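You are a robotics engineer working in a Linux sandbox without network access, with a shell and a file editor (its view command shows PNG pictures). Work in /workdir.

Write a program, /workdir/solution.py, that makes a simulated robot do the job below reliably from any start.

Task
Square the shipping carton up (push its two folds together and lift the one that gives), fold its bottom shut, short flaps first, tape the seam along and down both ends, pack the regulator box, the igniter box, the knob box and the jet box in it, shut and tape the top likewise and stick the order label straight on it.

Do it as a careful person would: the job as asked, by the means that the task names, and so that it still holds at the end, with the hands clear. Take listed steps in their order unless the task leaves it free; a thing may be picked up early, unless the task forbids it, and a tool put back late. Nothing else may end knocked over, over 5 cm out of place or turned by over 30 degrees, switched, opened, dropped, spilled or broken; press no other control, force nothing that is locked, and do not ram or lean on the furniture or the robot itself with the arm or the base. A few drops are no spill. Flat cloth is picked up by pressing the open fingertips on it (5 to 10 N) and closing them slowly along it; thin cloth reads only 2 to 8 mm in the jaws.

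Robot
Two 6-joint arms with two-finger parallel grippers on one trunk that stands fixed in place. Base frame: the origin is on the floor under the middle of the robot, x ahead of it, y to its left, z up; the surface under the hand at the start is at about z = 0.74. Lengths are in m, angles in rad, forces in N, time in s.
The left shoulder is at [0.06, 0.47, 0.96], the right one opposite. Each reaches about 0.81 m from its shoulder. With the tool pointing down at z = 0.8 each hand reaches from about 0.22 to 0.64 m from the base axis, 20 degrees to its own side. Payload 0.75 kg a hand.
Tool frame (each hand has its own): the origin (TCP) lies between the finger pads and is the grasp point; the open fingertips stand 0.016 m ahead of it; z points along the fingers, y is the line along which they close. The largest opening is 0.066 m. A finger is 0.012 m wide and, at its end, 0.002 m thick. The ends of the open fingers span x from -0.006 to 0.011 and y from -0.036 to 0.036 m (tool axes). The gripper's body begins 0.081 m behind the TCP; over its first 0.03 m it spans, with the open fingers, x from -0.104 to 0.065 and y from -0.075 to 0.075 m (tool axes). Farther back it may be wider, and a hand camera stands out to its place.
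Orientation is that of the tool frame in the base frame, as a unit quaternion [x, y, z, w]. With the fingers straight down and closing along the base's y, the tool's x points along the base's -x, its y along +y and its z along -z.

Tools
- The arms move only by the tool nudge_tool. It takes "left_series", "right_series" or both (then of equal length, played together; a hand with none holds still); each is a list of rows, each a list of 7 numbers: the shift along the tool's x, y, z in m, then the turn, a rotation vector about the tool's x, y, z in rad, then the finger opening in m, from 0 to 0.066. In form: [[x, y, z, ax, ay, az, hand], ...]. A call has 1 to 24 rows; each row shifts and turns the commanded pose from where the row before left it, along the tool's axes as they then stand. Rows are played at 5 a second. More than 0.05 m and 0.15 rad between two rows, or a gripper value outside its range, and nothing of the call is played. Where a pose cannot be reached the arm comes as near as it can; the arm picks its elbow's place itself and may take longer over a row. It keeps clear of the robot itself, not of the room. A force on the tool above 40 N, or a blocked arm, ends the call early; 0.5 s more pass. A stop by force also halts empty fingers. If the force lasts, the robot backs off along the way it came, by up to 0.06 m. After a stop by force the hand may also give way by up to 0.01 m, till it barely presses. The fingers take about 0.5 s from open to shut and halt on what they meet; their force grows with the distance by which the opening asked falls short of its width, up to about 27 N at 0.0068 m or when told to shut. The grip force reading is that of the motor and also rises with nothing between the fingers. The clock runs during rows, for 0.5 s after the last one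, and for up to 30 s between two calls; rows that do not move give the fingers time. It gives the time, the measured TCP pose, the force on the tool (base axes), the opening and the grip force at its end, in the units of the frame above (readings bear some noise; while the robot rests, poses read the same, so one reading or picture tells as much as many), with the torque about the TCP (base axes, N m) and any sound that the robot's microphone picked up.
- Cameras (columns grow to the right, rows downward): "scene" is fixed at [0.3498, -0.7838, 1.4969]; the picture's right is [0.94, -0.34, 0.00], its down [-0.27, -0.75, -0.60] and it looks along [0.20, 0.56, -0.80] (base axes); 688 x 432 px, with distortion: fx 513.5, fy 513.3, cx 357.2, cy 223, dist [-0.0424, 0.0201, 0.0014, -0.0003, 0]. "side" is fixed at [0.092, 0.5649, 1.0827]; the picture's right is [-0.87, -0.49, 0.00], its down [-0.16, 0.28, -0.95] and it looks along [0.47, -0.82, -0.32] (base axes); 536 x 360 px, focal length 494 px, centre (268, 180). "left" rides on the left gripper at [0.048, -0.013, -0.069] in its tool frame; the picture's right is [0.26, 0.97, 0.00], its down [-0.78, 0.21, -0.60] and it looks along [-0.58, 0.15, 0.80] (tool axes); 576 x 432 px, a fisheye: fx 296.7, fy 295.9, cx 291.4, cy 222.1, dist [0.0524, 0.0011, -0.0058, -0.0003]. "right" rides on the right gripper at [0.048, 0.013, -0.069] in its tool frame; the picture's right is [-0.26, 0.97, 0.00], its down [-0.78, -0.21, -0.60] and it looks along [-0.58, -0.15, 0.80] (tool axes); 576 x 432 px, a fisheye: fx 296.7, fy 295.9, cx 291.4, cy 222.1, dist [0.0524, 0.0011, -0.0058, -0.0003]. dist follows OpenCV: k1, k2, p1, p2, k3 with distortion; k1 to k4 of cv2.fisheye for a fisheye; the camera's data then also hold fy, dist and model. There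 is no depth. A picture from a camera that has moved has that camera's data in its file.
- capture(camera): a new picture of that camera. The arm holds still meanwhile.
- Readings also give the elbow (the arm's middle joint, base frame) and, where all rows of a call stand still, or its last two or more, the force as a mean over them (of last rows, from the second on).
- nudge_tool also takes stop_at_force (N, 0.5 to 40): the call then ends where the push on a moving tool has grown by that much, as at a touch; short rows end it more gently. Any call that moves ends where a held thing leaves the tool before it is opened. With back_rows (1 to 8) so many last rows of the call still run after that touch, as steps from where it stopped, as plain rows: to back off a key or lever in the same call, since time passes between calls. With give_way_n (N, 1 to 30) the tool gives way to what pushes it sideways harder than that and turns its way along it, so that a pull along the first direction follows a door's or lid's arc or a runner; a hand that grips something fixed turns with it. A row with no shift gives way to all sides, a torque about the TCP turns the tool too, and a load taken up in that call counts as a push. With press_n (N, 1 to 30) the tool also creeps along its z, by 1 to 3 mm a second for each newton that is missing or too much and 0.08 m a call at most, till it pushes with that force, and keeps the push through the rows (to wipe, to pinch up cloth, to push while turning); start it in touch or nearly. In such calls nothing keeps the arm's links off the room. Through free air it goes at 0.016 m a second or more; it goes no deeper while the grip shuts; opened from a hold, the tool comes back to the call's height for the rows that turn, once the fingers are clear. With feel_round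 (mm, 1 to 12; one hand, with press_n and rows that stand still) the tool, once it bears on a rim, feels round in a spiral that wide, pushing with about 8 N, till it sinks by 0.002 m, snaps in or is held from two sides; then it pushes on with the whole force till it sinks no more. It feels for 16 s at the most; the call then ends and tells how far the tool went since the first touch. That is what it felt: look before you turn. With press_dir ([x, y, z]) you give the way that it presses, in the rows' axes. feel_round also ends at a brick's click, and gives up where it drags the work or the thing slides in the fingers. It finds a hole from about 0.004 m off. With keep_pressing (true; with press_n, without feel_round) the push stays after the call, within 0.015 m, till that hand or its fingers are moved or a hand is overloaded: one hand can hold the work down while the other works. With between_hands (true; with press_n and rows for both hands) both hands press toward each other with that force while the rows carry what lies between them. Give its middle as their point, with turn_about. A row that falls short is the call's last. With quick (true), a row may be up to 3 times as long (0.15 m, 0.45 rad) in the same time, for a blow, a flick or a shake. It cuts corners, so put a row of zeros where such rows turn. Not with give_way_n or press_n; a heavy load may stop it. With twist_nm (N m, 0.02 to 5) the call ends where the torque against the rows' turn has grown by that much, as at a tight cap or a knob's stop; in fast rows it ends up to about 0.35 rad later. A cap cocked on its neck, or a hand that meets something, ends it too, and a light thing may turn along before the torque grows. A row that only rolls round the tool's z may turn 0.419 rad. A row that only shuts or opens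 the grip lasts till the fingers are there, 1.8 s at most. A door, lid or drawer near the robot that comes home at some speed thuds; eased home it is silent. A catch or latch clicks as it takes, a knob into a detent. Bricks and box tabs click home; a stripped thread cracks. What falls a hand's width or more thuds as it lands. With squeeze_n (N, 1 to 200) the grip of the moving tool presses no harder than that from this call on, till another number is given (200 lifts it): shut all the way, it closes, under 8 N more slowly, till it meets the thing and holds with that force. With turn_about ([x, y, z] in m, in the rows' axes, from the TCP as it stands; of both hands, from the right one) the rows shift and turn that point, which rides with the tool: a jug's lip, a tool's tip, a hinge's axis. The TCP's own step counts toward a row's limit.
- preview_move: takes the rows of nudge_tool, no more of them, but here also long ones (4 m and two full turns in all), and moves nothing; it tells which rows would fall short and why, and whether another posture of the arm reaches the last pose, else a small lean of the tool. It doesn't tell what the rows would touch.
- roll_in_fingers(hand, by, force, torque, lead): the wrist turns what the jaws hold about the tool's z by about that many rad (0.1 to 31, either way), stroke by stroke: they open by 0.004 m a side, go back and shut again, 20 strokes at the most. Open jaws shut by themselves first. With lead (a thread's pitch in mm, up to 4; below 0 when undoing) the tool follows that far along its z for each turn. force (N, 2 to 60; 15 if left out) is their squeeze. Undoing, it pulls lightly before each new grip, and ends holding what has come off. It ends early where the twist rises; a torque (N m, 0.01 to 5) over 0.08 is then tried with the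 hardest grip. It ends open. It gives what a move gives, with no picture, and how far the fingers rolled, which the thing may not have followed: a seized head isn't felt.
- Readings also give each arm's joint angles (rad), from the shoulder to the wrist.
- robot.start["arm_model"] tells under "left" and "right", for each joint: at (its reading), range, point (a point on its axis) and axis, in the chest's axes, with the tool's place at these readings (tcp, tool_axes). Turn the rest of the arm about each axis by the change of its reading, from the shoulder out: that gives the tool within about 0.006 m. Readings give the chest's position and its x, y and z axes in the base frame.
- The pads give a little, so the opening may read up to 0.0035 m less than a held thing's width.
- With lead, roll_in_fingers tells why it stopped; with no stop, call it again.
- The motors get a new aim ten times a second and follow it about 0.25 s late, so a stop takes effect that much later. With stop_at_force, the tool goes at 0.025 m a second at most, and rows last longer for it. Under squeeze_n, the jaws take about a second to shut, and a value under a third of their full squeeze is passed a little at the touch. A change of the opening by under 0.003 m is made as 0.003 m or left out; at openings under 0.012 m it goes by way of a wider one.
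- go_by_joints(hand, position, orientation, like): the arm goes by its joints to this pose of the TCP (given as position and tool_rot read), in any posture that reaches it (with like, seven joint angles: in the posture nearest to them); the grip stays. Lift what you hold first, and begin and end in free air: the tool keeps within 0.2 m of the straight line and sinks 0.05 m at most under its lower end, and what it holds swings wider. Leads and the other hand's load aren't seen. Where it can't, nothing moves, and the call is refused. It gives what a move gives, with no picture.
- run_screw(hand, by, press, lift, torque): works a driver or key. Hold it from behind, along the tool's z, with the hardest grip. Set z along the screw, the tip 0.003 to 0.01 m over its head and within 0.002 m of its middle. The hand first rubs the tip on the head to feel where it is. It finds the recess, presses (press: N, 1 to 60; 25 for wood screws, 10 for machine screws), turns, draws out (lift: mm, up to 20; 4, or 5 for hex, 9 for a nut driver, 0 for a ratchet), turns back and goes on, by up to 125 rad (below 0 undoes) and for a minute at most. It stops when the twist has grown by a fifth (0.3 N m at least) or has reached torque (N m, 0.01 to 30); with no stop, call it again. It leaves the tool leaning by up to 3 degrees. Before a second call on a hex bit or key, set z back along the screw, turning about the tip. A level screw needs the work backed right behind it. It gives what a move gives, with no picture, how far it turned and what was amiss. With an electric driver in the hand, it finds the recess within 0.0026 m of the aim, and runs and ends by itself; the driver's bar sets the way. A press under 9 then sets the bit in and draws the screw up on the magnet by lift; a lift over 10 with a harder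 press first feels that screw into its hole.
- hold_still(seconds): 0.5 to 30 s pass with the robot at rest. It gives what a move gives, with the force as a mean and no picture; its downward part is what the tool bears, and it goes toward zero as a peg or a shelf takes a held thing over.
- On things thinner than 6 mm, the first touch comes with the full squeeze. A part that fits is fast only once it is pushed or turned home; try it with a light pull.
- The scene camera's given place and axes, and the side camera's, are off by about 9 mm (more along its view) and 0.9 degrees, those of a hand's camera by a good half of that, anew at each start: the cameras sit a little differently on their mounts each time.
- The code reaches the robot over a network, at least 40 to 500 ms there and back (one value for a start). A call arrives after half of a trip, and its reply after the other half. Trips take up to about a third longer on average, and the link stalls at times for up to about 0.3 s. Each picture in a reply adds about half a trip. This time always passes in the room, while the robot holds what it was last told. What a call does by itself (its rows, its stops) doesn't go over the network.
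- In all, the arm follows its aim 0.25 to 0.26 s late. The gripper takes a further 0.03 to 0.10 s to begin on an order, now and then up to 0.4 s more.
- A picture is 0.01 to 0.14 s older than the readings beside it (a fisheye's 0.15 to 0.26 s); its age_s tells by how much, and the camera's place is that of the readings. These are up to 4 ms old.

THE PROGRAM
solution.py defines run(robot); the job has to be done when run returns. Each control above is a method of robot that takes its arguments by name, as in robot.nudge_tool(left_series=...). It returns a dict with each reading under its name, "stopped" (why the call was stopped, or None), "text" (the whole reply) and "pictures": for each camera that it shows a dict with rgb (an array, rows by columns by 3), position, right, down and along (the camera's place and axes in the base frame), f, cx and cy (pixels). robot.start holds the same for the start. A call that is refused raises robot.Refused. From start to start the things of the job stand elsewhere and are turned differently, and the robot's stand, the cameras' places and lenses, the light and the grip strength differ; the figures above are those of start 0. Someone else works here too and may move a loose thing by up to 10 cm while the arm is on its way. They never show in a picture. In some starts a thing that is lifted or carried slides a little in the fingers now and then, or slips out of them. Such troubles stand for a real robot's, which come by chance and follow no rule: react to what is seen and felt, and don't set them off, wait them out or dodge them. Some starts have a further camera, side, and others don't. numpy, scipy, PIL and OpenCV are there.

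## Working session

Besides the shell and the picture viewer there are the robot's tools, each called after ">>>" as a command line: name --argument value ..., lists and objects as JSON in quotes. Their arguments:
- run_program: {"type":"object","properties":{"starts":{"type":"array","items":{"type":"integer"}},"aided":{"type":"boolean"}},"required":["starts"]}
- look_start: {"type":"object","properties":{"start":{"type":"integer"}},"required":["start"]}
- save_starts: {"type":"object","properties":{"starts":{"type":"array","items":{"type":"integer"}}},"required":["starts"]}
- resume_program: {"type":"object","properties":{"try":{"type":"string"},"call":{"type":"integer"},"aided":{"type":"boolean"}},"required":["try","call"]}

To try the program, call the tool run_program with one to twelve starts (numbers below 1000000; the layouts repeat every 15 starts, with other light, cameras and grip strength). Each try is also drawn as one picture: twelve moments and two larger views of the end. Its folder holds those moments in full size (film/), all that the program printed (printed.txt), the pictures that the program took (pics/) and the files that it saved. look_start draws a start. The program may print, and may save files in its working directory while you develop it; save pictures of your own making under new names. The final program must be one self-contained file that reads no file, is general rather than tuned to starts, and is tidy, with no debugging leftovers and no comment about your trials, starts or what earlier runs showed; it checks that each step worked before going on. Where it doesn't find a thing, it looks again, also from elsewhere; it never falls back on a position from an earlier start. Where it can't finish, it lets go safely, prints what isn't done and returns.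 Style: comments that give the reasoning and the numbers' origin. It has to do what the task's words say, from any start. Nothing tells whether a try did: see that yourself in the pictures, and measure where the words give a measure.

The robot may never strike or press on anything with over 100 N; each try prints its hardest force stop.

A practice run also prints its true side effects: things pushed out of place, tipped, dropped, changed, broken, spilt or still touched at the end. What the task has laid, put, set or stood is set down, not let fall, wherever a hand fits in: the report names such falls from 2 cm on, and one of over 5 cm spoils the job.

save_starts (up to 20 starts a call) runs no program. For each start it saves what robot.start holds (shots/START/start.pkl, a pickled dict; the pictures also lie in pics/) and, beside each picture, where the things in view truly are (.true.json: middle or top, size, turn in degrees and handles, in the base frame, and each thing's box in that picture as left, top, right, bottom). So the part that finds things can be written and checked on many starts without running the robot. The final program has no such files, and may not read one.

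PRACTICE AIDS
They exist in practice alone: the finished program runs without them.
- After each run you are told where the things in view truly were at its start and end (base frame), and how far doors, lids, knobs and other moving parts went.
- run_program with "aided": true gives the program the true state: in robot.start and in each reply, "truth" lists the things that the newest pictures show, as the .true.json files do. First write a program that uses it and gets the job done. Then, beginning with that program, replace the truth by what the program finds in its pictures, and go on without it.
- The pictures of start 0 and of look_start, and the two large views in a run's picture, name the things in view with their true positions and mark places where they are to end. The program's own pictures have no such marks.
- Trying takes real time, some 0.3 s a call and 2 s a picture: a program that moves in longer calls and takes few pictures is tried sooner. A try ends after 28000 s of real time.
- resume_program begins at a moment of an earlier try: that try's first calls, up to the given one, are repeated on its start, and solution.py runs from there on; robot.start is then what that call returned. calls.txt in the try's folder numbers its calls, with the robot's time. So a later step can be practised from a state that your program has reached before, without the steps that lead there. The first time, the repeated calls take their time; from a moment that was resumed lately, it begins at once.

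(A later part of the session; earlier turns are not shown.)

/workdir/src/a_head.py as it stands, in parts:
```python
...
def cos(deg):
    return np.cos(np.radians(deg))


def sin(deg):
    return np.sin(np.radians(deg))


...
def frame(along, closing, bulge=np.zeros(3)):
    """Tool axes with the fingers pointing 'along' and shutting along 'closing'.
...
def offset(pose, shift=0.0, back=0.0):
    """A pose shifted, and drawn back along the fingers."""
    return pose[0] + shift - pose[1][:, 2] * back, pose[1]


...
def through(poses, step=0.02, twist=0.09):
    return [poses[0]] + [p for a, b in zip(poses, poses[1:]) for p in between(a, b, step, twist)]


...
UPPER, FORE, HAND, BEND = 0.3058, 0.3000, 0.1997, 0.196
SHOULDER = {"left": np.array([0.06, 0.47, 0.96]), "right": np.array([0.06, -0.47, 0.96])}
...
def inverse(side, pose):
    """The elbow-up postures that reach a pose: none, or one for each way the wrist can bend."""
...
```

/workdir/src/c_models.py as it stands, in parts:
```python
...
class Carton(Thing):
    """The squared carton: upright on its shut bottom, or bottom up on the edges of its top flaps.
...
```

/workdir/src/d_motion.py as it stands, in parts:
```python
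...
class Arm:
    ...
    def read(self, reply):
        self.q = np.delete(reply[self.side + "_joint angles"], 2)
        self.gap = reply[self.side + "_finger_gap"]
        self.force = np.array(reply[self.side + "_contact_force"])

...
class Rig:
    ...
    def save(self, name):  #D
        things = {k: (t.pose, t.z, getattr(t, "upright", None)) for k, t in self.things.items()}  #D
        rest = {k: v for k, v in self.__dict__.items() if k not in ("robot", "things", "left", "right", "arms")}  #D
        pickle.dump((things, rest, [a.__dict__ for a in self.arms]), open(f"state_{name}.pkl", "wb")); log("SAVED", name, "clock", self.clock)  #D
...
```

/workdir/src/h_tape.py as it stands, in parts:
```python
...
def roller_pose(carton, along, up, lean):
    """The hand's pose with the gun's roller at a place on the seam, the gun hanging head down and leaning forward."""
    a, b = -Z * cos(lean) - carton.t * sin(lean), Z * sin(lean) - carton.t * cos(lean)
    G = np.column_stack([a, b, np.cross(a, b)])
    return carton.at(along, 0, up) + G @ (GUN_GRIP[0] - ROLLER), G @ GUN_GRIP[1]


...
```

```bash
cd /workdir; cat src/i_boxes.py; cat dev/gs.py; cat dev/mk2.py; cat dev/build; cat dev/lg
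```

```text
# ---------------------------------------------------------------- the boxes

# Two stacks on the seam's line, clear of the left short flap's swing (which comes within 0.04 of the middle).
# For each box: its place along the seam, the box below, and whether it lies across the seam.
PACKING = {"regulator box": (-0.065, None, 0), "igniter box": (-0.066, "regulator box", 0),
           "knob box": (0.014, None, 0), "jet box": (0.008, "knob box", 1)}


def box_grip(box, quarter, tilt, slide=0.0):
    """A grip on a box's upper 20 mm, as a tool pose in the box's own axes. The hand leans by 'tilt' toward its bulky side."""
    a = heading(90 * quarter)
    point = Z * max(box.size[2] - 0.02, 0.01) + a * slide
    return tipped(point, frame(-Z * cos(tilt) - a * sin(tilt), left_of(a), a))


def box_grips(box):
    """All grips that the jaws are wide enough for, the plainest first."""
    grips = [(abs(tilt) / 60 + abs(slide) * 20, box_grip(box, quarter, tilt, slide))
             for quarter, tilt, slide in product(range(4), (0, 15, -15, 30, -30, 45, -45), (0, 0.022, -0.022))
             if box.size[1 - quarter % 2] < 0.06 and abs(slide) < box.size[quarter % 2] / 2 - 0.015]
    return [grip for _, grip in sorted(grips, key=lambda g: g[0])]


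def holding(grip, pose, z=TABLE):
    """The hand's pose while it holds a box at a pose."""
    return level(pose, z) + turn(Z, pose[2]) @ grip[0], turn(Z, pose[2]) @ grip[1]


def way_to(grip, pose):
    """The hand's way down to a box on the table. It runs along the fingers, and so also under the label."""
    end = holding(grip, pose)
    return [offset(end, Z * 0.015, 0.085), offset(end, Z * 0.015), end]


def usable(arm, way, faces, least=0.008):
    """Whether the open hand can follow a way, with its wrist bent forward, and keeps clear of some faces."""
    return arm.reaches(way) and min(clearance(hand_balls(pose, OPEN), faces) for pose in way) > least


def surroundings(rig, *skip):
    """Faces of all but the table top and the things to skip."""
    return rig.faces(*skip)[1:]


def packing_ways(rig, box, carton):
    """Grips for packing a box, each with the hand's way down into the carton, the roomiest first.
    The jaws shut across the seam, for the hand is narrow enough only that way."""
    along, below, across = PACKING[box.name]
    z = TABLE + 2 * CARD + (BOXES[below][1][2] if below else 0)
    found = []
    for half_turn, lean in product((0, 180), range(5, 41, 5)):
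        grip = box_grip(box, across, lean * cos(half_turn))
        end = holding(grip, [*carton.at(along)[:2], carton.pose[2] + half_turn - 90 * across], z)
        way = [offset(end, level(-0.35 * along * carton.t, 0.955 - z)), offset(end, Z * 0.03), end]
        if rig.left.reaches(way):
            room = min(clearance(hand_balls(pose, OPEN)[:len(BODY)], carton.faces()) for pose in through(way))
            found.append((room, grip, way))
    found.sort(key=lambda entry: -entry[0])
    return [(grip, way) for room, grip, way in found if room > min(0.01, found[0][0] - 0.001)]


def take_box(rig, arm, box, grip):
    """Pick a box up. The last look, from just above it, takes out what the arm's calibration leaves."""
    rig.approach(arm, [(0, way_to(grip, box.pose), None)], OPEN)
    planned = box.pose.copy()
    if not locate([rig.look(arm)], box) or np.linalg.norm(box.pose[:2] - planned[:2]) > 0.02:
        raise Trouble(f"the {box.name} is not where it was")
    box.pose[2] = planned[2] + wrap(box.pose[2] - planned[2], box.symmetry)
    way = way_to(grip, box.pose)
    rig.go({arm: offset(way[1], back=0.025)}, exact=True)
    rig.follow({arm: through([arm.aim] + way[1:], 0.008)})
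    width, ends = np.abs(grip[1][:, 1] @ box.size), (box.size[0] - box.size[1]) / 2
    rig.grasp(arm, box.name, width - 0.006, width + 0.004,
              [[*(grip[1].T @ ([x, 0, box.size[2] / 2] - grip[0])), 0.033] for x in (-ends, ends)])
    del rig.things[box.name]
    rig.follow({arm: through(way[::-1], 0.012)})


def put_box(rig, arm, box, way):
    """Set the held box down at the end of a way and withdraw along it."""
    rig.approach(arm, [(0, way, None)], 0)
    rig.go({arm: way[0]}, exact=True)
    rig.go({arm: way[1]}, 0.012, exact=True)
    rig.go({arm: offset(way[2], -Z * 0.002)}, 0.004, [arm])
    rig.state(box.name)  #D
    rig.release(arm, arm.gap + 0.016)
    rig.follow({arm: through(way[::-1], 0.012)})


def packable(rig, box, pose, ways, faces, least=0.005):
    """Of the packing ways, one whose grip the left hand can take on a box at a pose: that pose
    (a box looks alike from several sides), the grip and the way. None if there is none."""
    for (grip, way), spin in product(ways, range(0, 360, box.symmetry)):
        if usable(rig.left, way_to(grip, pose + [0, 0, spin]), faces, least):
            return pose + [0, 0, spin], grip, way
    return None


def new_place(rig, arm, box, near, good):
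    """A move (arm, box, grip, pose) to the free spot nearest to 'near' that is good(pose), or None."""
    faces = surroundings(rig, box)
    grips = [grip for grip in box_grips(box) if usable(arm, way_to(grip, box.pose), faces, 0.005)]
    spots = np.array(list(product(np.arange(rig.front + 0.03, 0.63, 0.015), np.arange(-0.03, rig.edge - 0.02, 0.015), range(0, 180, 30))))
    for pose in sorted(spots, key=lambda p: np.linalg.norm(p[:2] - near[:2])) if grips else ():
        foot = box.rim(pose)[0, :, ::3].reshape(-1, 3)
        if (foot[:, 0].min() > rig.front + 0.005 and foot[:, 1].max() < rig.edge - 0.005
                and clearance(np.pad(foot + Z * 0.01, ((0, 0), (0, 1))), faces) > 0.016 and good(pose)):
            for grip, spin in product(grips, range(0, 360, box.symmetry)):
                if usable(arm, way_to(grip, pose + [0, 0, spin]), faces):
                    return arm, box, grip, pose + [0, 0, spin]
    return None


def move_box(rig, arm, box, grip, pose):
    log("park", box.name, arm.side, box.pose, "->", pose)  #D
    rig.rest(rig.other(arm))
    take_box(rig, arm, box, grip)
    put_box(rig, arm, box, way_to(grip, pose))
    box.pose, rig.things[box.name] = pose, box
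    locate([rig.look(arm)], box)


def arrangement(rig, boxes, carton, keep_out):
    """Moves after which the boxes lie clear of some balls and can be packed in their order.
    Where the table is crowded, the nearest spots may lead to a dead end; then others are drawn by lot."""
    ways = {box: packing_ways(rig, box, carton) for box in boxes}
    start, lots = [box.pose for box in boxes], np.random.default_rng(0)

    def ready(box, pose, margin):
        if clearance(keep_out, box.faces(pose)) < margin:
            return False
        faces = np.concatenate([surroundings(rig, rig.things["carton"], *boxes[:boxes.index(box) + 1]), carton.faces()])
        return all(packable(rig, box, pose + [0, 0, miss * margin], ways[box], faces, 0.005 + margin) for miss in (0, -600, 600))

    def moves(waiting, near):
        for box in waiting:
            yield new_place(rig, rig.left, box, near(box), lambda pose: ready(box, pose, 0.005))
        for box in waiting:   # What the left hand cannot get at, the right one passes over.
            faces = surroundings(rig, box)
            if not any(usable(rig.left, way_to(grip, box.pose), faces, 0.005) for grip in box_grips(box)):
                yield new_place(rig, rig.right, box, box.pose, lambda pose: usable(rig.left, way_to(box_grip(box, 0, 15), pose), faces, 0.015))
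        for box in boxes:   # A box that is well placed may still be in another's way.
            if box not in waiting:
                yield new_place(rig, rig.left, box, near(box), lambda pose: np.linalg.norm((pose - box.pose)[:2]) > 0.06 and ready(box, pose, 0.005))

    for attempt in range(12):
        plan = []
        for _ in range(8):
            waiting = [box for box in (lots.permutation(boxes) if attempt else boxes) if not ready(box, box.pose, 0)]
            move = waiting and next(filter(None, moves(waiting, lambda box: box.pose[:2] + lots.normal(0, 0.1 * (attempt > 0), 2))), None)
            if not move:
                break
            plan.append(move)
            move[1].pose = move[3]
        for box, pose in zip(boxes, start):
            box.pose = pose
        log("arrangement", attempt, len(plan), len(waiting))  #D
        if not waiting:
            return plan
    raise Trouble("the boxes cannot be laid ready")


def make_room(rig):
    """Move the boxes that lie where the carton or the hands will go."""
    place = squaring_place(rig)
    lean = squaring_lean(rig, place)
    rims = [flat_carton(pose).rim()[..., ::2, :] for pose in np.linspace(rig.things["carton"].pose, place, 4)]
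    keep_out = np.vstack([[[*level(centre, TABLE + 0.02), 0.165] for centre in (PIVOT, station(rig))],
                          np.pad(np.reshape(rims, (-1, 3)), ((0, 0), (0, 1)), constant_values=0.015),
                          hand_balls(stop_pose(place, lean, 30, OPEN), OPEN) + [0, 0, 0, 0.012],
                          hand_balls(stop_pose(place, lean, 52, 0), 0) + [0, 0, 0, 0.012]])
    carton = Carton(True, station(rig), COURSE, 90, (-22, 0, -22, 0))
    for move in arrangement(rig, [rig.things[name] for name in BOXES], carton, keep_out):
        move_box(rig, *move)


def pack(rig):
    arm, carton = rig.left, rig.things["carton"]
    for name in PACKING:
        box = rig.things[name]
        boxes = [rig.things[name] for name in PACKING if name in rig.things]
        for move in arrangement(rig, boxes, carton, np.array([[0, 0, 0, 0.0]])):
            move_box(rig, *move)
        rig.rest(rig.right)
        how = packable(rig, box, box.pose, packing_ways(rig, box, carton), surroundings(rig, box), 0.002)
        if not how:
            raise Trouble(f"the {name} cannot be packed from where it lies")
        box.pose, grip, way = how
        take_box(rig, arm, box, grip)
        put_box(rig, arm, box, way)
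    examine(rig, carton)


from scipy.optimize import least_squares  #D
def gshow(rig, tag=''):  #D
    T = rig.truth; g = rig.now.get('red tape gun')
    if not g or 'left wall' not in T: return log('   gun unseen', tag)
    R0 = rig.right.pose[1] @ GUN_GRIP[1].T; c = np.array(g['centre']); hv = np.array(g['handles'][0]) - c
    def res(w):
        M = rot(w) @ R0; return np.r_[(M @ [-0.0932, -0.0181, 0] - hv) * 1000, (np.degrees(np.arccos(M[2, 2])) - g['tilt']) * 2, (M[:, 1] - R0[:, 1]) * 30]
    M = rot(least_squares(res, np.zeros(3)).x) @ R0
    a, b = np.array(T['left wall']['centre']), np.array(T['right wall']['centre']); t = unit(level(a - b)); ca = rig.things['carton']
    t = t * np.sign(t @ ca.t); P = c + M @ ROLLER - level((a + b) / 2, ca.at()[2]); v = -left_of(t)
    P2 = rig.right.pose[0] + R0 @ (ROLLER - GUN_GRIP[0]) - ca.at()
    log('   gun', tag, 'roller', (np.array([P @ t, P @ v, P[2]]) * 1000).round(), 'believed', (np.array([P2 @ ca.t, P2 @ ca.v, P2[2]]) * 1000).round(), 'lean', round(np.degrees(np.arctan2(-M[:, 0] @ t, -M[2, 0]))), 'twist', np.degrees(rotvec(R0.T @ M)).round(), 'F', rig.right.force.round())
_state = Rig.state
def state2(s, tag=''):
    _state(s, tag)
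    if s.right.grip == 0 and s.right.gap > 0.012: gshow(s)
Rig.state = state2
"""kinematic dry run of the whole job on the true layouts"""
import sys,json,glob,os,time,numpy as np
sys.path.insert(0,'/workdir/dev'); from mock import Mock
os.chdir('/tmp'); EDGE={0:(0.305,0.265),1:(0.255,0.465),4:(0.305,0.4),8:(0.305,0.4),11:(0.255,0.265),13:(0.255,0.265)}
if os.path.exists('/workdir/dev/edges.json'): EDGE={int(k):v for k,v in json.load(open('/workdir/dev/edges.json')).items()}
def layout(n): return __import__('pickle').load(open('/workdir/dev/truths.pk','rb'))[n]
def dry(n,last=99,verb=''):
    g={}; exec(compile(open('/workdir/solution.py').read(),'solution.py','exec'),g); T=layout(n); g['Shot']=lambda *a:None; out=[]
    def log(*a):
        s=' '.join(map(str,a)); out.append(s)
        if verb and __import__('re').search(verb,s): print('  ',s[:150])
    g['log']=log; g['Rig'].keep=g['Rig'].save=lambda *a:None
    def survey(rig):
        for e in g['wanted']():
            t=e[0]; k={'label':'order label','tape gun':'red tape gun'}.get(t.name,t.name); v=T[k]
            t.pose=np.array([*v['centre'][:2],g['wrap'](v['yaw']+(90 if 'box' in k or 'label' in k else 0),180 if 'label' in k else 360)]); rig.things[t.name]=t
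        rig.front,rig.edge=EDGE.get(n,(0.255,0.35)); rig.rest(*rig.arms)
    g['STEPS'][0]=survey; g['locate']=lambda *a,**k:True; g['LAST']=last
    def grasp(s,arm,name,a,b,load=()): s.jaws({arm:0}); arm.gap=(a+b)/2; arm.load=list(load)
    g['Rig'].grasp=grasp
    if os.environ.get('NOBOX'): g['STEPS'][1]=lambda rig:[rig.things.pop(n) for n in g['BOXES']]; g['STEPS'][g['STEPS'].index(g['pack'])]=lambda rig:rig.rest(rig.right)
    c0=g['Rig'].choose
    def choose(s,arm,options):
        options=list(options)
        try: return c0(s,arm,options)
        except g['Trouble']:
            for o in options[:1]:
                q=None
                for p in g['through'](o[1],0.05,0.2):
                    c=g['inverse'](arm.side,p); q=None if not c else c[0] if q is None else g['nearest'](arm.side,p,q)
                    if os.environ.get('WHY'): print('     ',p[0],round(np.linalg.norm(p[0]-p[1][:,2]*g['HAND']-g['SHOULDER'][arm.side]),3),q if q is None else q.round(2))
            raise
    g['Rig'].choose=choose
    exec(open('/workdir/dev/mkhook.py').read(),g) if os.path.exists('/workdir/dev/mkhook.py') else 0
    m=Mock(g); c=time.time(); g['run'](m); print('layout',n,'clock',round(m.t),'cpu',round(time.time()-c),'tight:',[l.split(']')[-1].strip() for l in out if l.startswith('travel') and float(l.split()[-1])<-0.002])
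if __name__=='__main__':
    for n in eval(sys.argv[1]): dry(n,int(sys.argv[2]),sys.argv[3] if len(sys.argv)>3 else '')
#!/bin/bash
# build [extra files]: development build with debug lines
cd /workdir; cat src/[a-y]_*.py "$@" > solution.py; python3 -m py_compile solution.py
#!/usr/bin/env python3
import sys,glob,re,os
d=os.environ.get('RUN') and glob.glob('/workdir/runs/'+os.environ['RUN']+'*')[0] or sorted(glob.glob('/workdir/runs/*'))[-1]
calls=[(int(l.split()[0]),float(l.split()[1]),l.split()[3]) for l in open(d+'/calls.txt') if re.match(r'\d+ [\d.]+ s',l)]
for l in open(d+'/log.txt'):
    m=re.match(r'SAVED (\S+) clock ([\d.]+)',l)
    if m: l=f"SAVED {m[1]} {os.path.basename(d)} call {min((c for c in calls if c[2]!='capture'),key=lambda c:abs(c[1]-float(m[2])))[0]}"
    l=re.sub(r' +',' ',l.rstrip()).replace('[ ','[').replace(' ]',']').replace('. ',' ').replace('.]',']').replace('-0 ','0 ').replace('-0]','0]')
    if re.search(sys.argv[1] if len(sys.argv)>1 else '.',l): print(l[:int(sys.argv[2]) if len(sys.argv)>2 else 200])
```

```bash
cd /workdir; ls runs | tail -12; RUN=075 dev/lg . 170 | tail -60; echo ------; RUN=076 dev/lg . 170 | tail -50; cat /tmp/t1.py
```

```text
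065_start3
066_start3
067_start3
068_start3
069_start3
070_start3
071_start3
072_start3
073_start3
074_start3
075_start3
076_start3
892 r [0.412 -0.115 0.843] miss [1 10 27] [3 -1 0] F [-5 -3 23] g 0.0
 >> [0.454, 0.031, 0.792] -46.0 90 bbf=90 btf=-23 fbf=90 ftf=-24 lbf=90 ltf=89 rbf=90 rtf=105 rw=89
travel left [0.7 0.3 1.7 0.7 0.4 -0.7] [0 0 0] 0.006
894 l [0.449 0.086 0.967] miss [1 1 -1] [0 0 0] F [-5 4 0] g 0.0
895 l [0.453 0.088 0.909] miss [4 3 1] [0 0 0] F [2 1 3] g 0.0
896 l [0.446 0.084 0.907] miss [-3 -1 -2] [0 0 0] F [2 1 2] g 0.0
904 l [0.386 0.017 0.862] miss [3 -4 15] [-1 -1 1] F [-2 3 12] g 0.0
 >> 98 [0.454, 0.031, 0.792] -46.0 90 bbf=90 btf=-22 fbf=90 ftf=90 ltf=90 lw=89 rbf=90 rtf=105 rw=89
908 r [0.44 -0.154 0.918] miss [0 1 -1] [0 0 0] F [-1 0 -3] g 0.0
travel right [0.5 0.2 1.8 0.9 1.2 -2.1] [0 0 0] 0.0
910 r [0.318 -0.15 0.969] miss [0 0 1] [0 0 0] F [7 3 0] g 0.0
911 r [0.316 -0.149 0.909] miss [-2 1 1] [0 0 0] F [2 -1 3] g 0.0
912 r [0.316 -0.149 0.907] miss [-2 1 -1] [0 0 0] F [-6 -4 0] g 0.0
920 r [0.387 -0.079 0.861] miss [3 7 13] [2 0 0] F [2 1 12] g 0.0
 >> 98 [0.454, 0.031, 0.792] -46.0 90 bbf=90 btf=90 fbf=90 ftf=90 ltf=90 lw=89 rbf=90 rtf=90 rw=89
922 l [0.377 0.01 0.864] miss [2 -5 16] [-1 -2 0] F [4 -2 3] g 19.8
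923 l [0.369 0.005 0.866] miss [2 -5 17] [-1 -2 0] F [0 1 3] g 39.7
924 l [0.36 -0.004 0.868] miss [3 -6 18] [-2 -2 0] F [-1 1 3] g 65.9
927 l [0.351 -0.018 0.862] miss [-6 -15 14] [-3 0 -3] F [-1 4 11] g 65.9
929 r [0.415 -0.136 0.931] miss [3 -1 -2] [0 0 0] F [-1 0 -5] g 0.0
932 l [0.399 -0.074 0.862] miss [-8 -18 22] [-4 0 -3] F [-3 3 12] g 65.9
 >> [0.454, 0.031, 0.792] -46.0 90 bbf=90 btf=86 fbf=90 ftf=90 lbf=90 ltf=90 rbf=90 rtf=90 rw=89
SAVED 13 075_start3 call 430
STEP 14 tape_seam
travel right [0.3 0.8 0.6 0.9 2.1 0] [0 0 0] 0.036
936 r [0.479 -0.22 1.023] miss [2 1 2] [0 0 0] F [-15 -3 -2] g 65.9
shot 52 right [0.26 0.86 0.56 0.88 2.12 -0.02]
 locate carton [0.65 65] [0.386 -0.032 134.62 91.23 89.817 90 90 90] moved [2.58 0.539 0.545]
travel right [-0.3 0.2 1.6 0.1 1.6 -0.1] [0 0 0] 0.119
940 r [0.416 -0.559 0.999] miss [-1 1 -7] [1 0 0] F [8 -2 2] g 65.9
shot 53 right [-0.33 0.16 1.57 0.15 1.57 -0.1]
 locate tape gun [0.91 90] [0.474 -0.553 10.647] moved [5.185 6.885 0.271]
travel right [-0.4 0.1 2.1 0.4 0.6 2.3] [0 0 0] 0.044
947 r [0.439 -0.575 0.887] miss [1 1 2] [0 0 0] F [8 -2 -1] g 49.9
shot 54 right [-0.4 0.09 2.12 0.41 0.6 2.34]
 locate tape gun [0.63 97] [0.474 -0.554 10.734] moved [-0.393 -1.459 0.086]
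950 r [0.437 -0.578 0.815] miss [-1 -1 0] [0 0 0] F [2 0 2] g 49.9
952 r [0.438 -0.577 0.766] miss [0 1 1] [0 0 0] F [1 -2 2] g 49.9
jaws [('r', 21.8)]
958 r [0.43 -0.522 0.907] miss [0 -2 -5] [0 0 0] F [-8 0 -6] g 21.8
971 r [0.428 -0.519 0.986] miss [-2 1 -7] [0 1 0] F [-4 5 -5] g 21.8
SAVED gun 075_start3 call 446
976 r [0.608 -0.252 0.95] miss [1 -2 -6] [-1 1 0] F [-8 -1 -2] g 21.8
977 r [0.586 -0.228 0.929] miss [0 1 -2] [0 0 0] F [8 1 -7] g 21.8
978 l [0.403 -0.076 0.86] miss [-4 -20 33] [-5 -1 -3] F [-1 0 14] g 65.9
 heard: rip
982 r [0.535 -0.181 0.947] miss [7 -11 -3] [-2 -2 0] F [12 -2 -7] g 21.8
 >> (-0.104, -0.055, -20) [0.454, 0.031, 0.792] -46.0 90 bbf=90 btf=88 fbf=90 ftf=90 ltf=90 rbf=90 rtf=90 rw=89
 gun roller [-133 0 -62] believed [-124 -2 -62] lean -15 twist [0 0 2] F [12 -2 -7]
 heard: snap, rip
984 r [0.533 -0.181 0.991] miss [4 -10 -5] [-3 -2 0] F [4 -3 -10] g 22.1
 >> (-0.104, -0.008, -20) [0.454, 0.031, 0.792] -46.0 90 bbf=90 btf=88 fbf=90 ftf=90 ltf=90 rbf=90 rtf=90 rw=89
 gun roller [-135 -3 -20] believed [-123 -5 -18] lean -13 twist [0 0 3] F [4 -3 -10]
 heard: rip
992 r [0.47 -0.116 1.015] miss [8 -13 -5] [-3 -2 0] F [12 0 -7] g 24.3
 >> (-0.07, -0.007, 0) [0.454, 0.031, 0.792] -46.0 90 bbf=90 btf=88 fbf=90 ftf=90 ltf=90 rbf=90 rtf=90 rw=89
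 gun roller [-131 -5 -13] believed [-97 -6 -14] lean 14 twist [-1 -1 10] F [12 0 -7]
993 l [0.404 -0.067 0.901] miss [-2 -11 8] [-3 0 -2] F [2 -2 -3] g 65.9
NO CHAIN [('left', array([1.018, 0.602, 1.484, 2.41 , -0.237, -2.234]), array([0.406, -0.059, 0.899]), array([0.433, 0.024, 0.877]))]
TROUBLE a hand cannot follow its path
------
travel right [0.3 0.8 0.6 0.9 2.1 0] [0 0 0] 0.038
935 r [0.479 -0.22 1.023] miss [1 1 2] [1 0 0] F [-14 -3 -2] g 65.9
shot 52 right [0.26 0.86 0.57 0.89 2.12 -0.03]
 locate carton [0.82 93] [0.423 -0.072 135.117 90.696 91.562 89.878 90.577 90] moved [39.077 -39.422 1.042]
travel right [-0.3 0.2 1.6 0.1 1.6 -0.1] [0 0 0] 0.115
939 r [0.415 -0.56 1.001] miss [-1 0 -5] [1 0 0] F [7 -2 2] g 65.9
shot 53 right [-0.32 0.16 1.57 0.14 1.57 -0.09]
 locate tape gun [0.93 87] [0.474 -0.553 10.634] moved [5.347 6.631 0.259]
travel right [-0.4 0.1 2.1 0.4 0.6 2.3] [0 0 0] 0.044
946 r [0.438 -0.575 0.887] miss [0 1 2] [0 0 0] F [7 -2 0] g 49.9
shot 54 right [-0.4 0.09 2.12 0.41 0.61 2.33]
 locate tape gun [0.64 99] [0.474 -0.554 10.733] moved [-0.216 -1.394 0.099]
949 r [0.438 -0.578 0.815] miss [0 0 0] [0 0 0] F [2 -1 3] g 49.9
951 r [0.435 -0.578 0.765] miss [-2 0 0] [0 1 0] F [1 0 3] g 49.9
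952 r [0.439 -0.578 0.765] miss [2 -1 0] [0 0 0] F [-1 -2 2] g 49.9
jaws [('r', 21.8)]
958 r [0.429 -0.521 0.908] miss [-1 -1 -4] [0 1 0] F [-7 0 -4] g 21.8
971 r [0.429 -0.52 0.988] miss [-1 0 -5] [0 1 0] F [-4 5 -3] g 21.8
SAVED gun 076_start3 call 447
975 r [0.645 -0.29 0.945] miss [-1 -2 -11] [-1 1 0] F [-9 -1 -2] g 21.8
976 r [0.624 -0.264 0.919] miss [-1 3 0] [0 0 1] F [2 0 -2] g 21.8
977 r [0.625 -0.268 0.919] miss [1 -1 0] [0 0 0] F [3 0 -2] g 21.8
978 l [0.398 -0.046 0.861] miss [5 -10 31] [-3 -2 0] F [-6 5 25] g 65.9
 heard: rip
982 r [0.579 -0.228 0.947] miss [5 -12 0] [-2 -2 0] F [12 -3 -7] g 22.4
 >> (-0.104, -0.05, -24) [0.493, -0.012, 0.792] -45.0 90 btf=90 fbf=90 ftf=90 lbf=90 ltf=90 lw=89 rtf=90
 gun roller [-160 -12 -59] believed [-124 -4 -56] lean -17 twist [-1 0 4] F [12 -3 -7]
 heard: snap, rip
985 r [0.578 -0.227 0.984] miss [4 -11 -5] [-3 -2 0] F [5 -4 -9] g 22.4
 >> (-0.104, -0.008, -24) [0.493, -0.012, 0.792] -45.0 90 btf=90 fbf=90 ftf=90 lbf=90 ltf=90 lw=89 rtf=90
 gun roller [-161 -12 -22] believed [-123 -6 -19] lean -16 twist [0 0 5] F [5 -4 -9]
 heard: rip
988 r [0.559 -0.204 1.041] miss [-1 -2 -3] [0 0 0] F [9 2 -5] g 21.8
 >> (-0.112, 0.03, -14) [0.493, -0.012, 0.792] -45.0 90 btf=90 fbf=90 ftf=90 lbf=90 ltf=90 lw=89 rtf=90
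 gun roller [-138 2 26] believed [-112 -3 28] lean -14 twist [0 3 0] F [9 2 -5]
 heard: rip
991 r [0.549 -0.191 1.025] miss [4 -3 10] [3 2 -2] F [7 1 8] g 22.1
 >> (-0.11, -0.006, -8) [0.493, -0.012, 0.792] -45.0 90 btf=90 fbf=90 ftf=90 lbf=90 ltf=90 lw=89 rtf=90
 gun roller [-123 4 11] believed [-104 5 8] lean -14 twist [0 1 -2] F [7 1 8]
 heard: rip
994 r [0.501 -0.145 1.035] miss [1 -3 15] [1 -1 -1] F [6 2 2] g 22.4
 >> (-0.07, -0.007, 0) [0.493, -0.012, 0.792] -45.0 90 btf=90 fbf=90 ftf=90 lbf=90 ltf=90 lw=89 rtf=90
 gun roller [-86 5 11] believed [-71 4 8] lean -3 twist [1 1 -3] F [6 2 2]
 heard: rip
995 l [0.394 -0.037 0.897] miss [1 0 2] [0 0 0] F [0 2 -4] g 65.9
999 l [0.47 -0.017 0.874] miss [0 -1 -3] [0 0 0] F [-10 6 0] g 0.0
1000 l [0.469 -0.015 0.876] miss [0 1 -1] [0 1 0] F [9 -8 -2] g 0.0
1002 l [0.474 -0.025 0.86] miss [5 -8 30] [-3 -1 0] F [4 -3 15] g 0.0
NO CHAIN [('right', array([0.542, 0.159, 1.934, 2.206, 0.226, -2.236]), array([0.499, -0.143, 1.02]), array([0.268, 0.088, 0.979]))]
TROUBLE a hand cannot follow its path
exec(open('/workdir/dev/vt.py').read())
a=Arm('right')
keys=[(-0.19,-0.03,-30),(-0.16,-0.055,-30),(-0.104,-0.055,-20),(-0.104,-0.008,-20),(-0.112,0.03,-14),(-0.07,-0.007,0),(0.02,-0.009,15),(0.11,-0.014,48),(0.141,-0.01,52),(0.112,-0.008,52),(0.112,-0.05,52),(0.14,-0.057,45),(0.15,-0.057,20),(0.16,-0.057,8),(0.24,-0.057,8)]
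for up in (False,True):
  for tilt in (22,28,32,36,40,45):
    GUN_GRIP=np.array([-0.04, -0.016, -0.004]), frame([sin(tilt), 0, -cos(tilt)], -Y)
    out=[]
    for st,co in (((0.39,-0.035),140),((0.386,-0.032),134),((0.41,-0.025),140),((0.39,-0.035),146),((0.41,-0.06),138)):
        c=Carton(up,st,co); P=through([roller_pose(c,*k) for k in keys],0.005,0.03)
        q5=[min(abs(q[4]) for q in inverse('right',p)) if inverse('right',p) else -1 for p in P]; i=np.argmin(q5)
        out.append(f"{q5[i]:.2f}/{inverse('right',P[i])[0][3]:.1f} @{i} r{max(np.linalg.norm(offset(p,back=HAND)[0]-SHOULDER['right']) for p in P):.3f}")
    print(up,tilt,out)
```

```bash
cd /workdir; ls runs/076_start3 runs/076_start3/pics | head -60; cat runs/076_start3/printed.txt | cut -c1-600 | head -30; RUN=073 dev/lg 'heard|gun roller|>> \(' 170 | tail -50
```

```text
runs/076_start3:
calls.txt
film
film.png
log.txt
pics
printed.txt
shot_052.pkl
shot_053.pkl
shot_054.pkl
solution.py
state_13.pkl
state_gun.pkl

runs/076_start3/pics:
496_right.json
496_right.png
499_right.json
499_right.png
502_right.json
502_right.png
517_side.json
517_side.png
519_side.json
519_side.png
523_side.json
523_side.png
Not done from 'tape_seam' on: a hand cannot follow its path
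 >> (-0.104, -0.055, -20) [0.346, -0.089, 0.876] -41.0 90 bbf=90 fbf=90 lbf=90 lw=89 rbf=90 rw=89
 gun roller [-133 4 -62] believed [-126 -1 -59] lean -12 twist [0 4 4] F [12 -1 -5]
 heard: rip
 >> (-0.104, -0.008, -20) [0.345, -0.09, 0.876] -41.0 90 bbf=90 fbf=90 lbf=90 lw=89 rbf=90 rw=89
 gun roller [-133 3 -21] believed [-123 -4 -16] lean -11 twist [0 4 5] F [5 -3 -10]
 heard: rip, rip
 heard: rip
 >> (-0.07, -0.007, 0) [0.345, -0.09, 0.876] -41.0 90 bbf=90 fbf=90 lbf=90 lw=89 rbf=90 rw=89
 gun roller [-64 9 14] believed [-70 4 12] lean 0 twist [0 3 -1] F [6 3 3]
 heard: rip, rip, rip, rip
 heard: rip, rip
 heard: rip, rip
 >> (0.11, -0.014, 48) [0.344, -0.091, 0.876] -41.0 90 bbf=90 fbf=90 lbf=90 lw=89 rbf=90 rw=89
 gun roller [97 5 10] believed [103 3 1] lean 56 twist [0 0 4] F [1 -10 0]
 heard: rip
 >> (0.141, -0.01, 52) [0.344, -0.091, 0.876] -41.0 90 bbf=90 fbf=90 lbf=90 lw=89 rbf=90 rw=89
 gun roller [148 0 -13] believed [144 0 -14] lean 53 twist [0 -1 0] F [1 -11 -5]
 >> (0.112, -0.006, 52) [0.344, -0.091, 0.876] -41.0 90 bbf=90 fbf=90 lbf=90 lw=89 rbf=90 rw=89
 gun roller [135 -2 -19] believed [128 -2 -16] lean 50 twist [0 -1 -1] F [-3 15 -6]
 heard: rip, rip
 >> (0.112, -0.05, 52) [0.345, -0.091, 0.876] -41.0 90 bbf=90 fbf=90 lbf=90 lw=89 rbf=90 rw=89
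 gun roller [137 1 -60] believed [126 -1 -56] lean 48 twist [0 0 -2] F [-4 5 -1]
 >> (0.16, -0.057, 8) [0.344, -0.091, 0.876] -41.0 90 bbf=90 fbf=90 lbf=90 lw=89 rbf=90 rw=89
 gun roller [189 -3 -58] believed [176 -5 -58] lean 6 twist [1 -1 -2] F [-4 11 -3]
 heard: snap
 >> (0.24, -0.057, 8) [0.345, -0.091, 0.876] -41.0 90 bbf=90 fbf=90 lbf=90 lw=89 rbf=90 rw=89
 gun roller [249 3 -63] believed [239 0 -62] lean 7 twist [0 -1 -2] F [0 -9 -4]
```

```bash
cd /workdir; python3 dev/mont.py 3 1.2 runs/076_start3/pics/517_side.png runs/076_start3/pics/519_side.png runs/076_start3/pics/523_side.png; ls dev; cat dev/mont.py; cat runs/076_start3/calls.txt | tail -32 | cut -c1-150
```

```text
(1929, 432)
L.py
build
cal1.pkl
cal1.py
cal2.py
cal3.py
cal4.py
cal5.py
cam0.py
cfg
crop
e1.py
e10.py
e11.py
e12.py
e13.py
e14.py
e15.py
e16.py
e17.py
e18.py
e19.py
e2.py
e20.py
e21.py
e22.py
e23.py
e24.py
e25.py
e26.py
e27.py
e28.py
e29.py
e3.py
e30.py
e31.py
e32.py
e33.py
e34.py
e3b.py
e3c.py
e4.py
e5.py
e6.py
e7.py
e8.py
e9.py
edges.json
gm1.py
gs.py
gun0.py
lg
lib0.py
lib1.py
map1.py
mk
mk2.py
mock.py
mont.py
pk1.py
pk2.py
pm
s1.py
steps0.py
stow0.py
sv1.py
sv2.py
truths.pk
vis0.py
vt.py
x1.py
#!/usr/bin/env python3
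import sys,glob,os
from PIL import Image, ImageDraw
# mont.py cols scale files...
cols=int(sys.argv[1]); sc=float(sys.argv[2]); fs=sys.argv[3:]
ims=[Image.open(f).convert('RGB') for f in fs]
ims=[im.resize((int(im.width*sc),int(im.height*sc)),Image.LANCZOS) for im in ims]
w=max(i.width for i in ims); h=max(i.height for i in ims)
W=Image.new('RGB',(cols*w,((len(ims)+cols-1)//cols)*h))
for j,(im,f) in enumerate(zip(ims,fs)):
    ImageDraw.Draw(im).text((3,3),os.path.basename(f)[:-4],fill=(0,255,255))
    W.paste(im,((j%cols)*w,(j//cols)*h))
W.save('/tmp/m.png'); print(W.size)
432 935.7 s hold_still
433 935.8 s capture
434 939.2 s nudge_tool
435 940.3 s hold_still
436 940.3 s capture
437 945.8 s nudge_tool
438 946.9 s hold_still
439 946.9 s capture
440 948.9 s nudge_tool
441 950.9 s nudge_tool
442 951.8 s nudge_tool
443 953.2 s nudge_tool
444 958.3 s nudge_tool
445 963.7 s nudge_tool
446 969.1 s nudge_tool
447 971.3 s nudge_tool
448 975.3 s nudge_tool
449 976.5 s nudge_tool
450 977.4 s nudge_tool
451 978.5 s nudge_tool
452 982.5 s nudge_tool
453 982.5 s capture
454 985.2 s nudge_tool
455 985.2 s capture
456 988.4 s nudge_tool
457 990.6 s nudge_tool
458 993.8 s nudge_tool
459 993.8 s capture
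460 995.4 s nudge_tool
461 999.1 s nudge_tool
462 1000.1 s nudge_tool
463 1002.5 s nudge_tool
```

View /tmp/m.png

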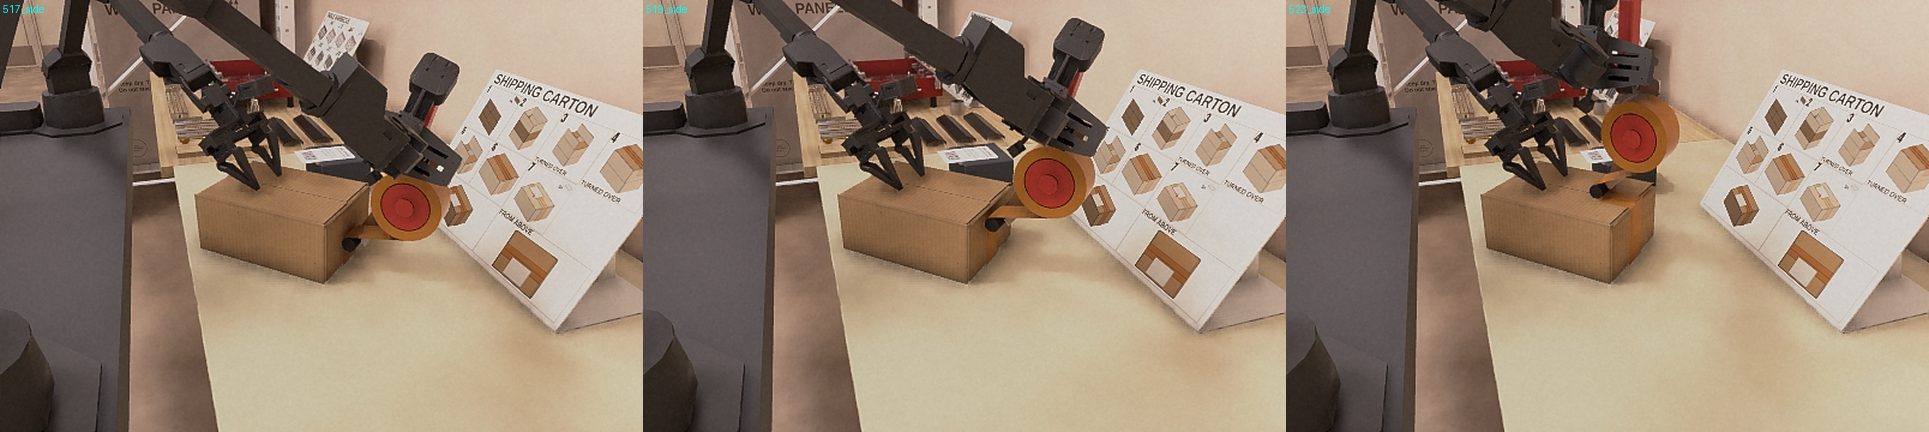

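```bash
cd /workdir; python3 -c "
from PIL import Image
ims=[Image.open(f'runs/076_start3/pics/{n}_side.png').crop((230,120,370,250)).resize((630,585),Image.LANCZOS) for n in (517,519,523)]
W=Image.new('RGB',(1890,585))
for i,m in enumerate(ims): W.paste(m,(630*i,0))
W.save('/tmp/m.png')"
```

```text
(no output)
```

View /tmp/m.png

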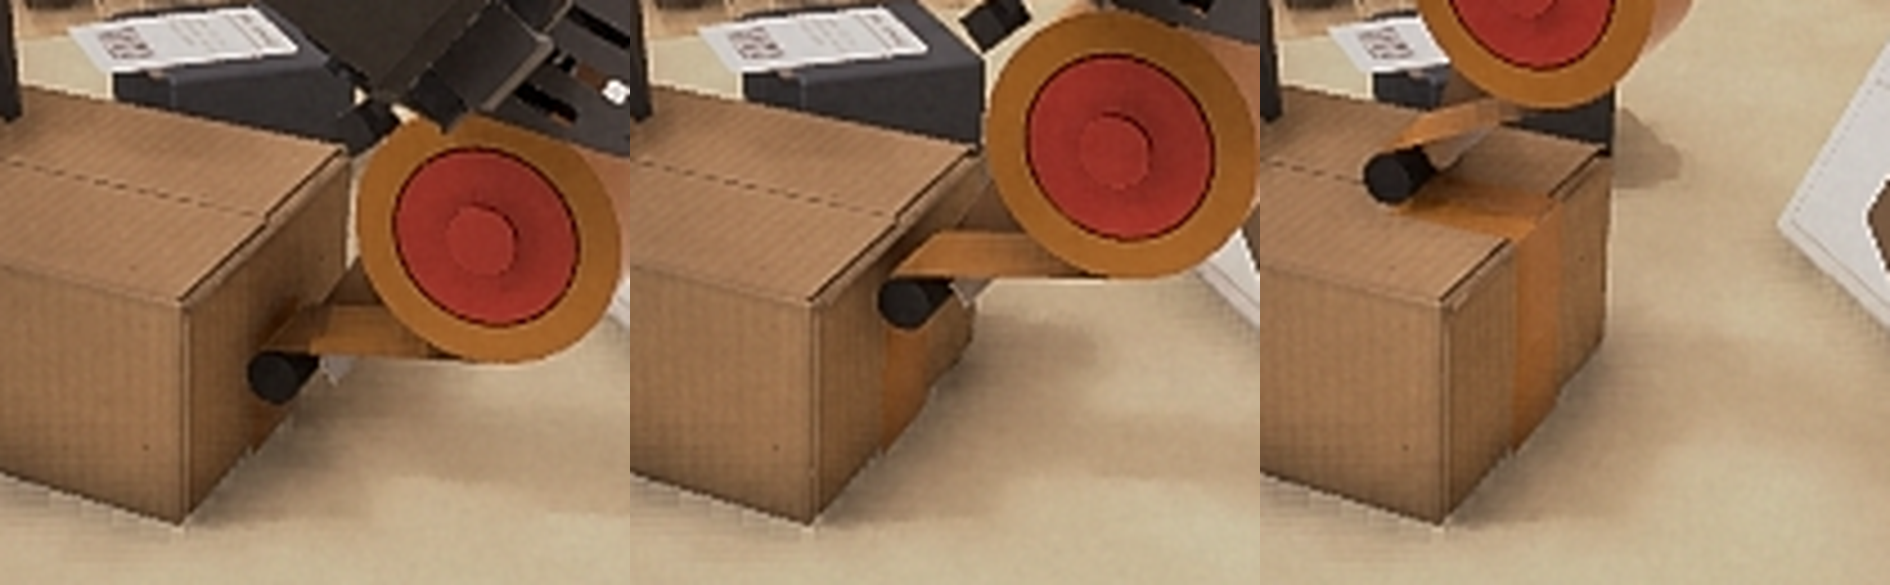

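```bash
cd /workdir; cat dev/vt.py | head -30; cat dev/x1.py; cat > /tmp/t1.py <<'E'
exec(open('/workdir/dev/vt.py').read())
keys=[(-0.19,-0.03,-30),(-0.16,-0.066,-30),(-0.104,-0.05,-24),(-0.104,-0.008,-24),(-0.112,0.03,-14),(-0.11,-0.006,-8),(-0.07,-0.007,0),(0.02,-0.009,15),(0.11,-0.014,48),(0.141,-0.01,52),(0.112,-0.008,52),(0.112,-0.05,52),(0.14,-0.057,45),(0.15,-0.057,20),(0.16,-0.057,8),(0.24,-0.057,8)]
for up in (False,True):
  for tilt in (22,28,32,36,40,45):
    GUN_GRIP=np.array([-0.04, -0.016, -0.004]), frame([sin(tilt), 0, -cos(tilt)], -Y)
    out=[]
    for st,co in (((0.39,-0.035),140),((0.386,-0.032),134),((0.41,-0.025),140),((0.39,-0.035),146),((0.39,-0.06),140),((0.41,-0.06),138)):
        c=Carton(up,st,co); P=through([roller_pose(c,*k) for k in keys],0.005,0.03)
        q5=[min([abs(q[4]) for q in inverse('right',p)] or [9]) for p in P]; i=np.argmin(q5)
        out.append(f"{q5[i]:.2f}@{i} r{max(np.linalg.norm(offset(p,back=HAND)[0]-SHOULDER['right']) for p in P):.3f}")
    print(up,tilt,*out,sep=' | ')
E
python3 /tmp/t1.py
```

```text
"""offline helpers"""
import sys,json,os,glob
for f in sorted(glob.glob('/workdir/src/[a-y]_*.py')): exec(compile(open(f).read(),f,'exec'))
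def log(*a):
    if VERB: print(*a)
VERB=False
def shot(arm,q,pic): arm.q=np.array(q); return Shot(arm,pic)
def draw(s,things,sc=0.48):
    im=np.clip(s.rgb[...,::-1],0,255).astype(np.uint8).copy()
    for t in things:
        i,px,nr=s.outline(t)
        if len(i)<8: continue
        off,cl=s.edges(t,px,nr,3)
        for a,g in zip(px,(cl>0.2)&(np.abs(off)<2)): cv2.circle(im,tuple(a.round().astype(int)),1,(0,255,0) if g else (255,0,255),-1)
    return cv2.resize(im,None,fx=sc,fy=sc,interpolation=cv2.INTER_AREA)
def sheet(ims,cols):
    ims=list(ims)
    while len(ims)%cols: ims.append(ims[0]*0)
    cv2.imwrite('/tmp/m.png',np.vstack([np.hstack(ims[i:i+cols]) for i in range(0,len(ims),cols)]))
def true_pose(T,t):
    k={'label':'order label','tape gun':'red tape gun'}.get(t.name,t.name); v=T[k]; yaw=v['yaw']+(90 if 'box' in k or 'label' in k else 0)
    return np.array([*v['centre'][:2],yaw])
def err(T,t):
    e=t.pose[:3]-true_pose(T,t); e[2]=wrap(e[2],90 if t.name=='knob box' else 180); return (e*[1000,1000,1]).round(1)
class Replay:
    """gives a run's stored shots in turn"""
    def __init__(s,run):
        s.files=sorted(glob.glob(f'/workdir/runs/{run}/shot_*.pkl')); s.things={}; s.left,s.right=s.arms=Arm('left'),Arm('right'); s.T={}; s.shots=[]
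    def rest(s,*a): pass
    def view(s,arm,*a):
def exp(rig):
    carton, (left, right) = rig.things["carton"], rig.arms
    d=rig.debug
    def dbg(r):
        d(r); log('TEXT', r['text'][:r['text'].find('left_position')].replace('\n',' | ')[:300], right.q, 'cmd', nearest('right',right.sent,right.q), r.get('right_moment'), r.get('right_contact_force'))
    rig.debug=dbg
    def roll(*keys):
        rig.follow({right: through([right.aim] + [roller_pose(carton, *key) for key in keys], 0.006, 0.05)}, [right])
        rig.state(keys[-1])  #D
    for k in ((0.134, -0.012, 50), (0.141, -0.01, 52), (0.137,-0.009,52), (0.133,-0.009,52),(0.128,-0.009,52)):
        roll(k)
    rig.call('hold_still',seconds=1); rig.robot.capture(camera='right'); rig.robot.capture(camera='left'); rig.robot.capture(camera='scene')
    rig.shift({left: Z*0.1+carton.v*0.05}); rig.call('hold_still',seconds=1); rig.state()
STEPS=[exp]
False | 22 | 0.12@80 r0.524 | 0.11@71 r0.563 | 0.13@82 r0.533 | 0.11@89 r0.544 | 0.10@83 r0.503 | 0.11@82 r0.511
False | 28 | 0.29@80 r0.543 | 0.29@71 r0.582 | 0.31@81 r0.552 | 0.28@88 r0.561 | 0.27@82 r0.521 | 0.28@82 r0.531
False | 32 | 0.40@80 r0.557 | 0.40@71 r0.596 | 0.42@81 r0.565 | 0.40@87 r0.573 | 0.39@82 r0.533 | 0.40@81 r0.544
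False | 36 | 0.52@79 r0.570 | 0.52@71 r0.609 | 0.54@81 r0.579 | 0.51@87 r0.585 | 0.50@82 r0.547 | 0.51@81 r0.557
False | 40 | 0.63@79 r0.584 | 0.63@71 r0.623 | 0.66@81 r0.592 | 0.62@87 r0.598 | 0.61@81 r0.560 | 0.62@81 r0.571
False | 45 | 0.78@79 r0.601 | 0.77@71 r0.640 | 0.80@81 r0.609 | 0.76@187 r0.613 | 0.75@81 r0.577 | 0.77@81 r0.588
True | 22 | 0.15@80 r0.508 | 0.16@71 r0.548 | 0.12@81 r0.517 | 0.16@87 r0.528 | 0.17@82 r0.486 | 0.16@81 r0.494
True | 28 | 0.02@79 r0.526 | 0.02@71 r0.566 | 0.05@80 r0.535 | 0.02@87 r0.543 | 0.01@81 r0.501 | 0.02@81 r0.513
True | 32 | 0.14@79 r0.538 | 0.14@71 r0.579 | 0.17@80 r0.547 | 0.13@86 r0.554 | 0.12@81 r0.514 | 0.13@81 r0.525
True | 36 | 0.26@79 r0.551 | 0.25@71 r0.592 | 0.28@80 r0.560 | 0.25@86 r0.565 | 0.23@81 r0.527 | 0.25@80 r0.538
True | 40 | 0.37@79 r0.564 | 0.36@71 r0.605 | 0.40@80 r0.573 | 0.36@86 r0.577 | 0.35@81 r0.540 | 0.36@80 r0.551
True | 45 | 0.51@78 r0.581 | 0.51@71 r0.621 | 0.54@80 r0.590 | 0.50@85 r0.591 | 0.49@80 r0.556 | 0.50@80 r0.568
```

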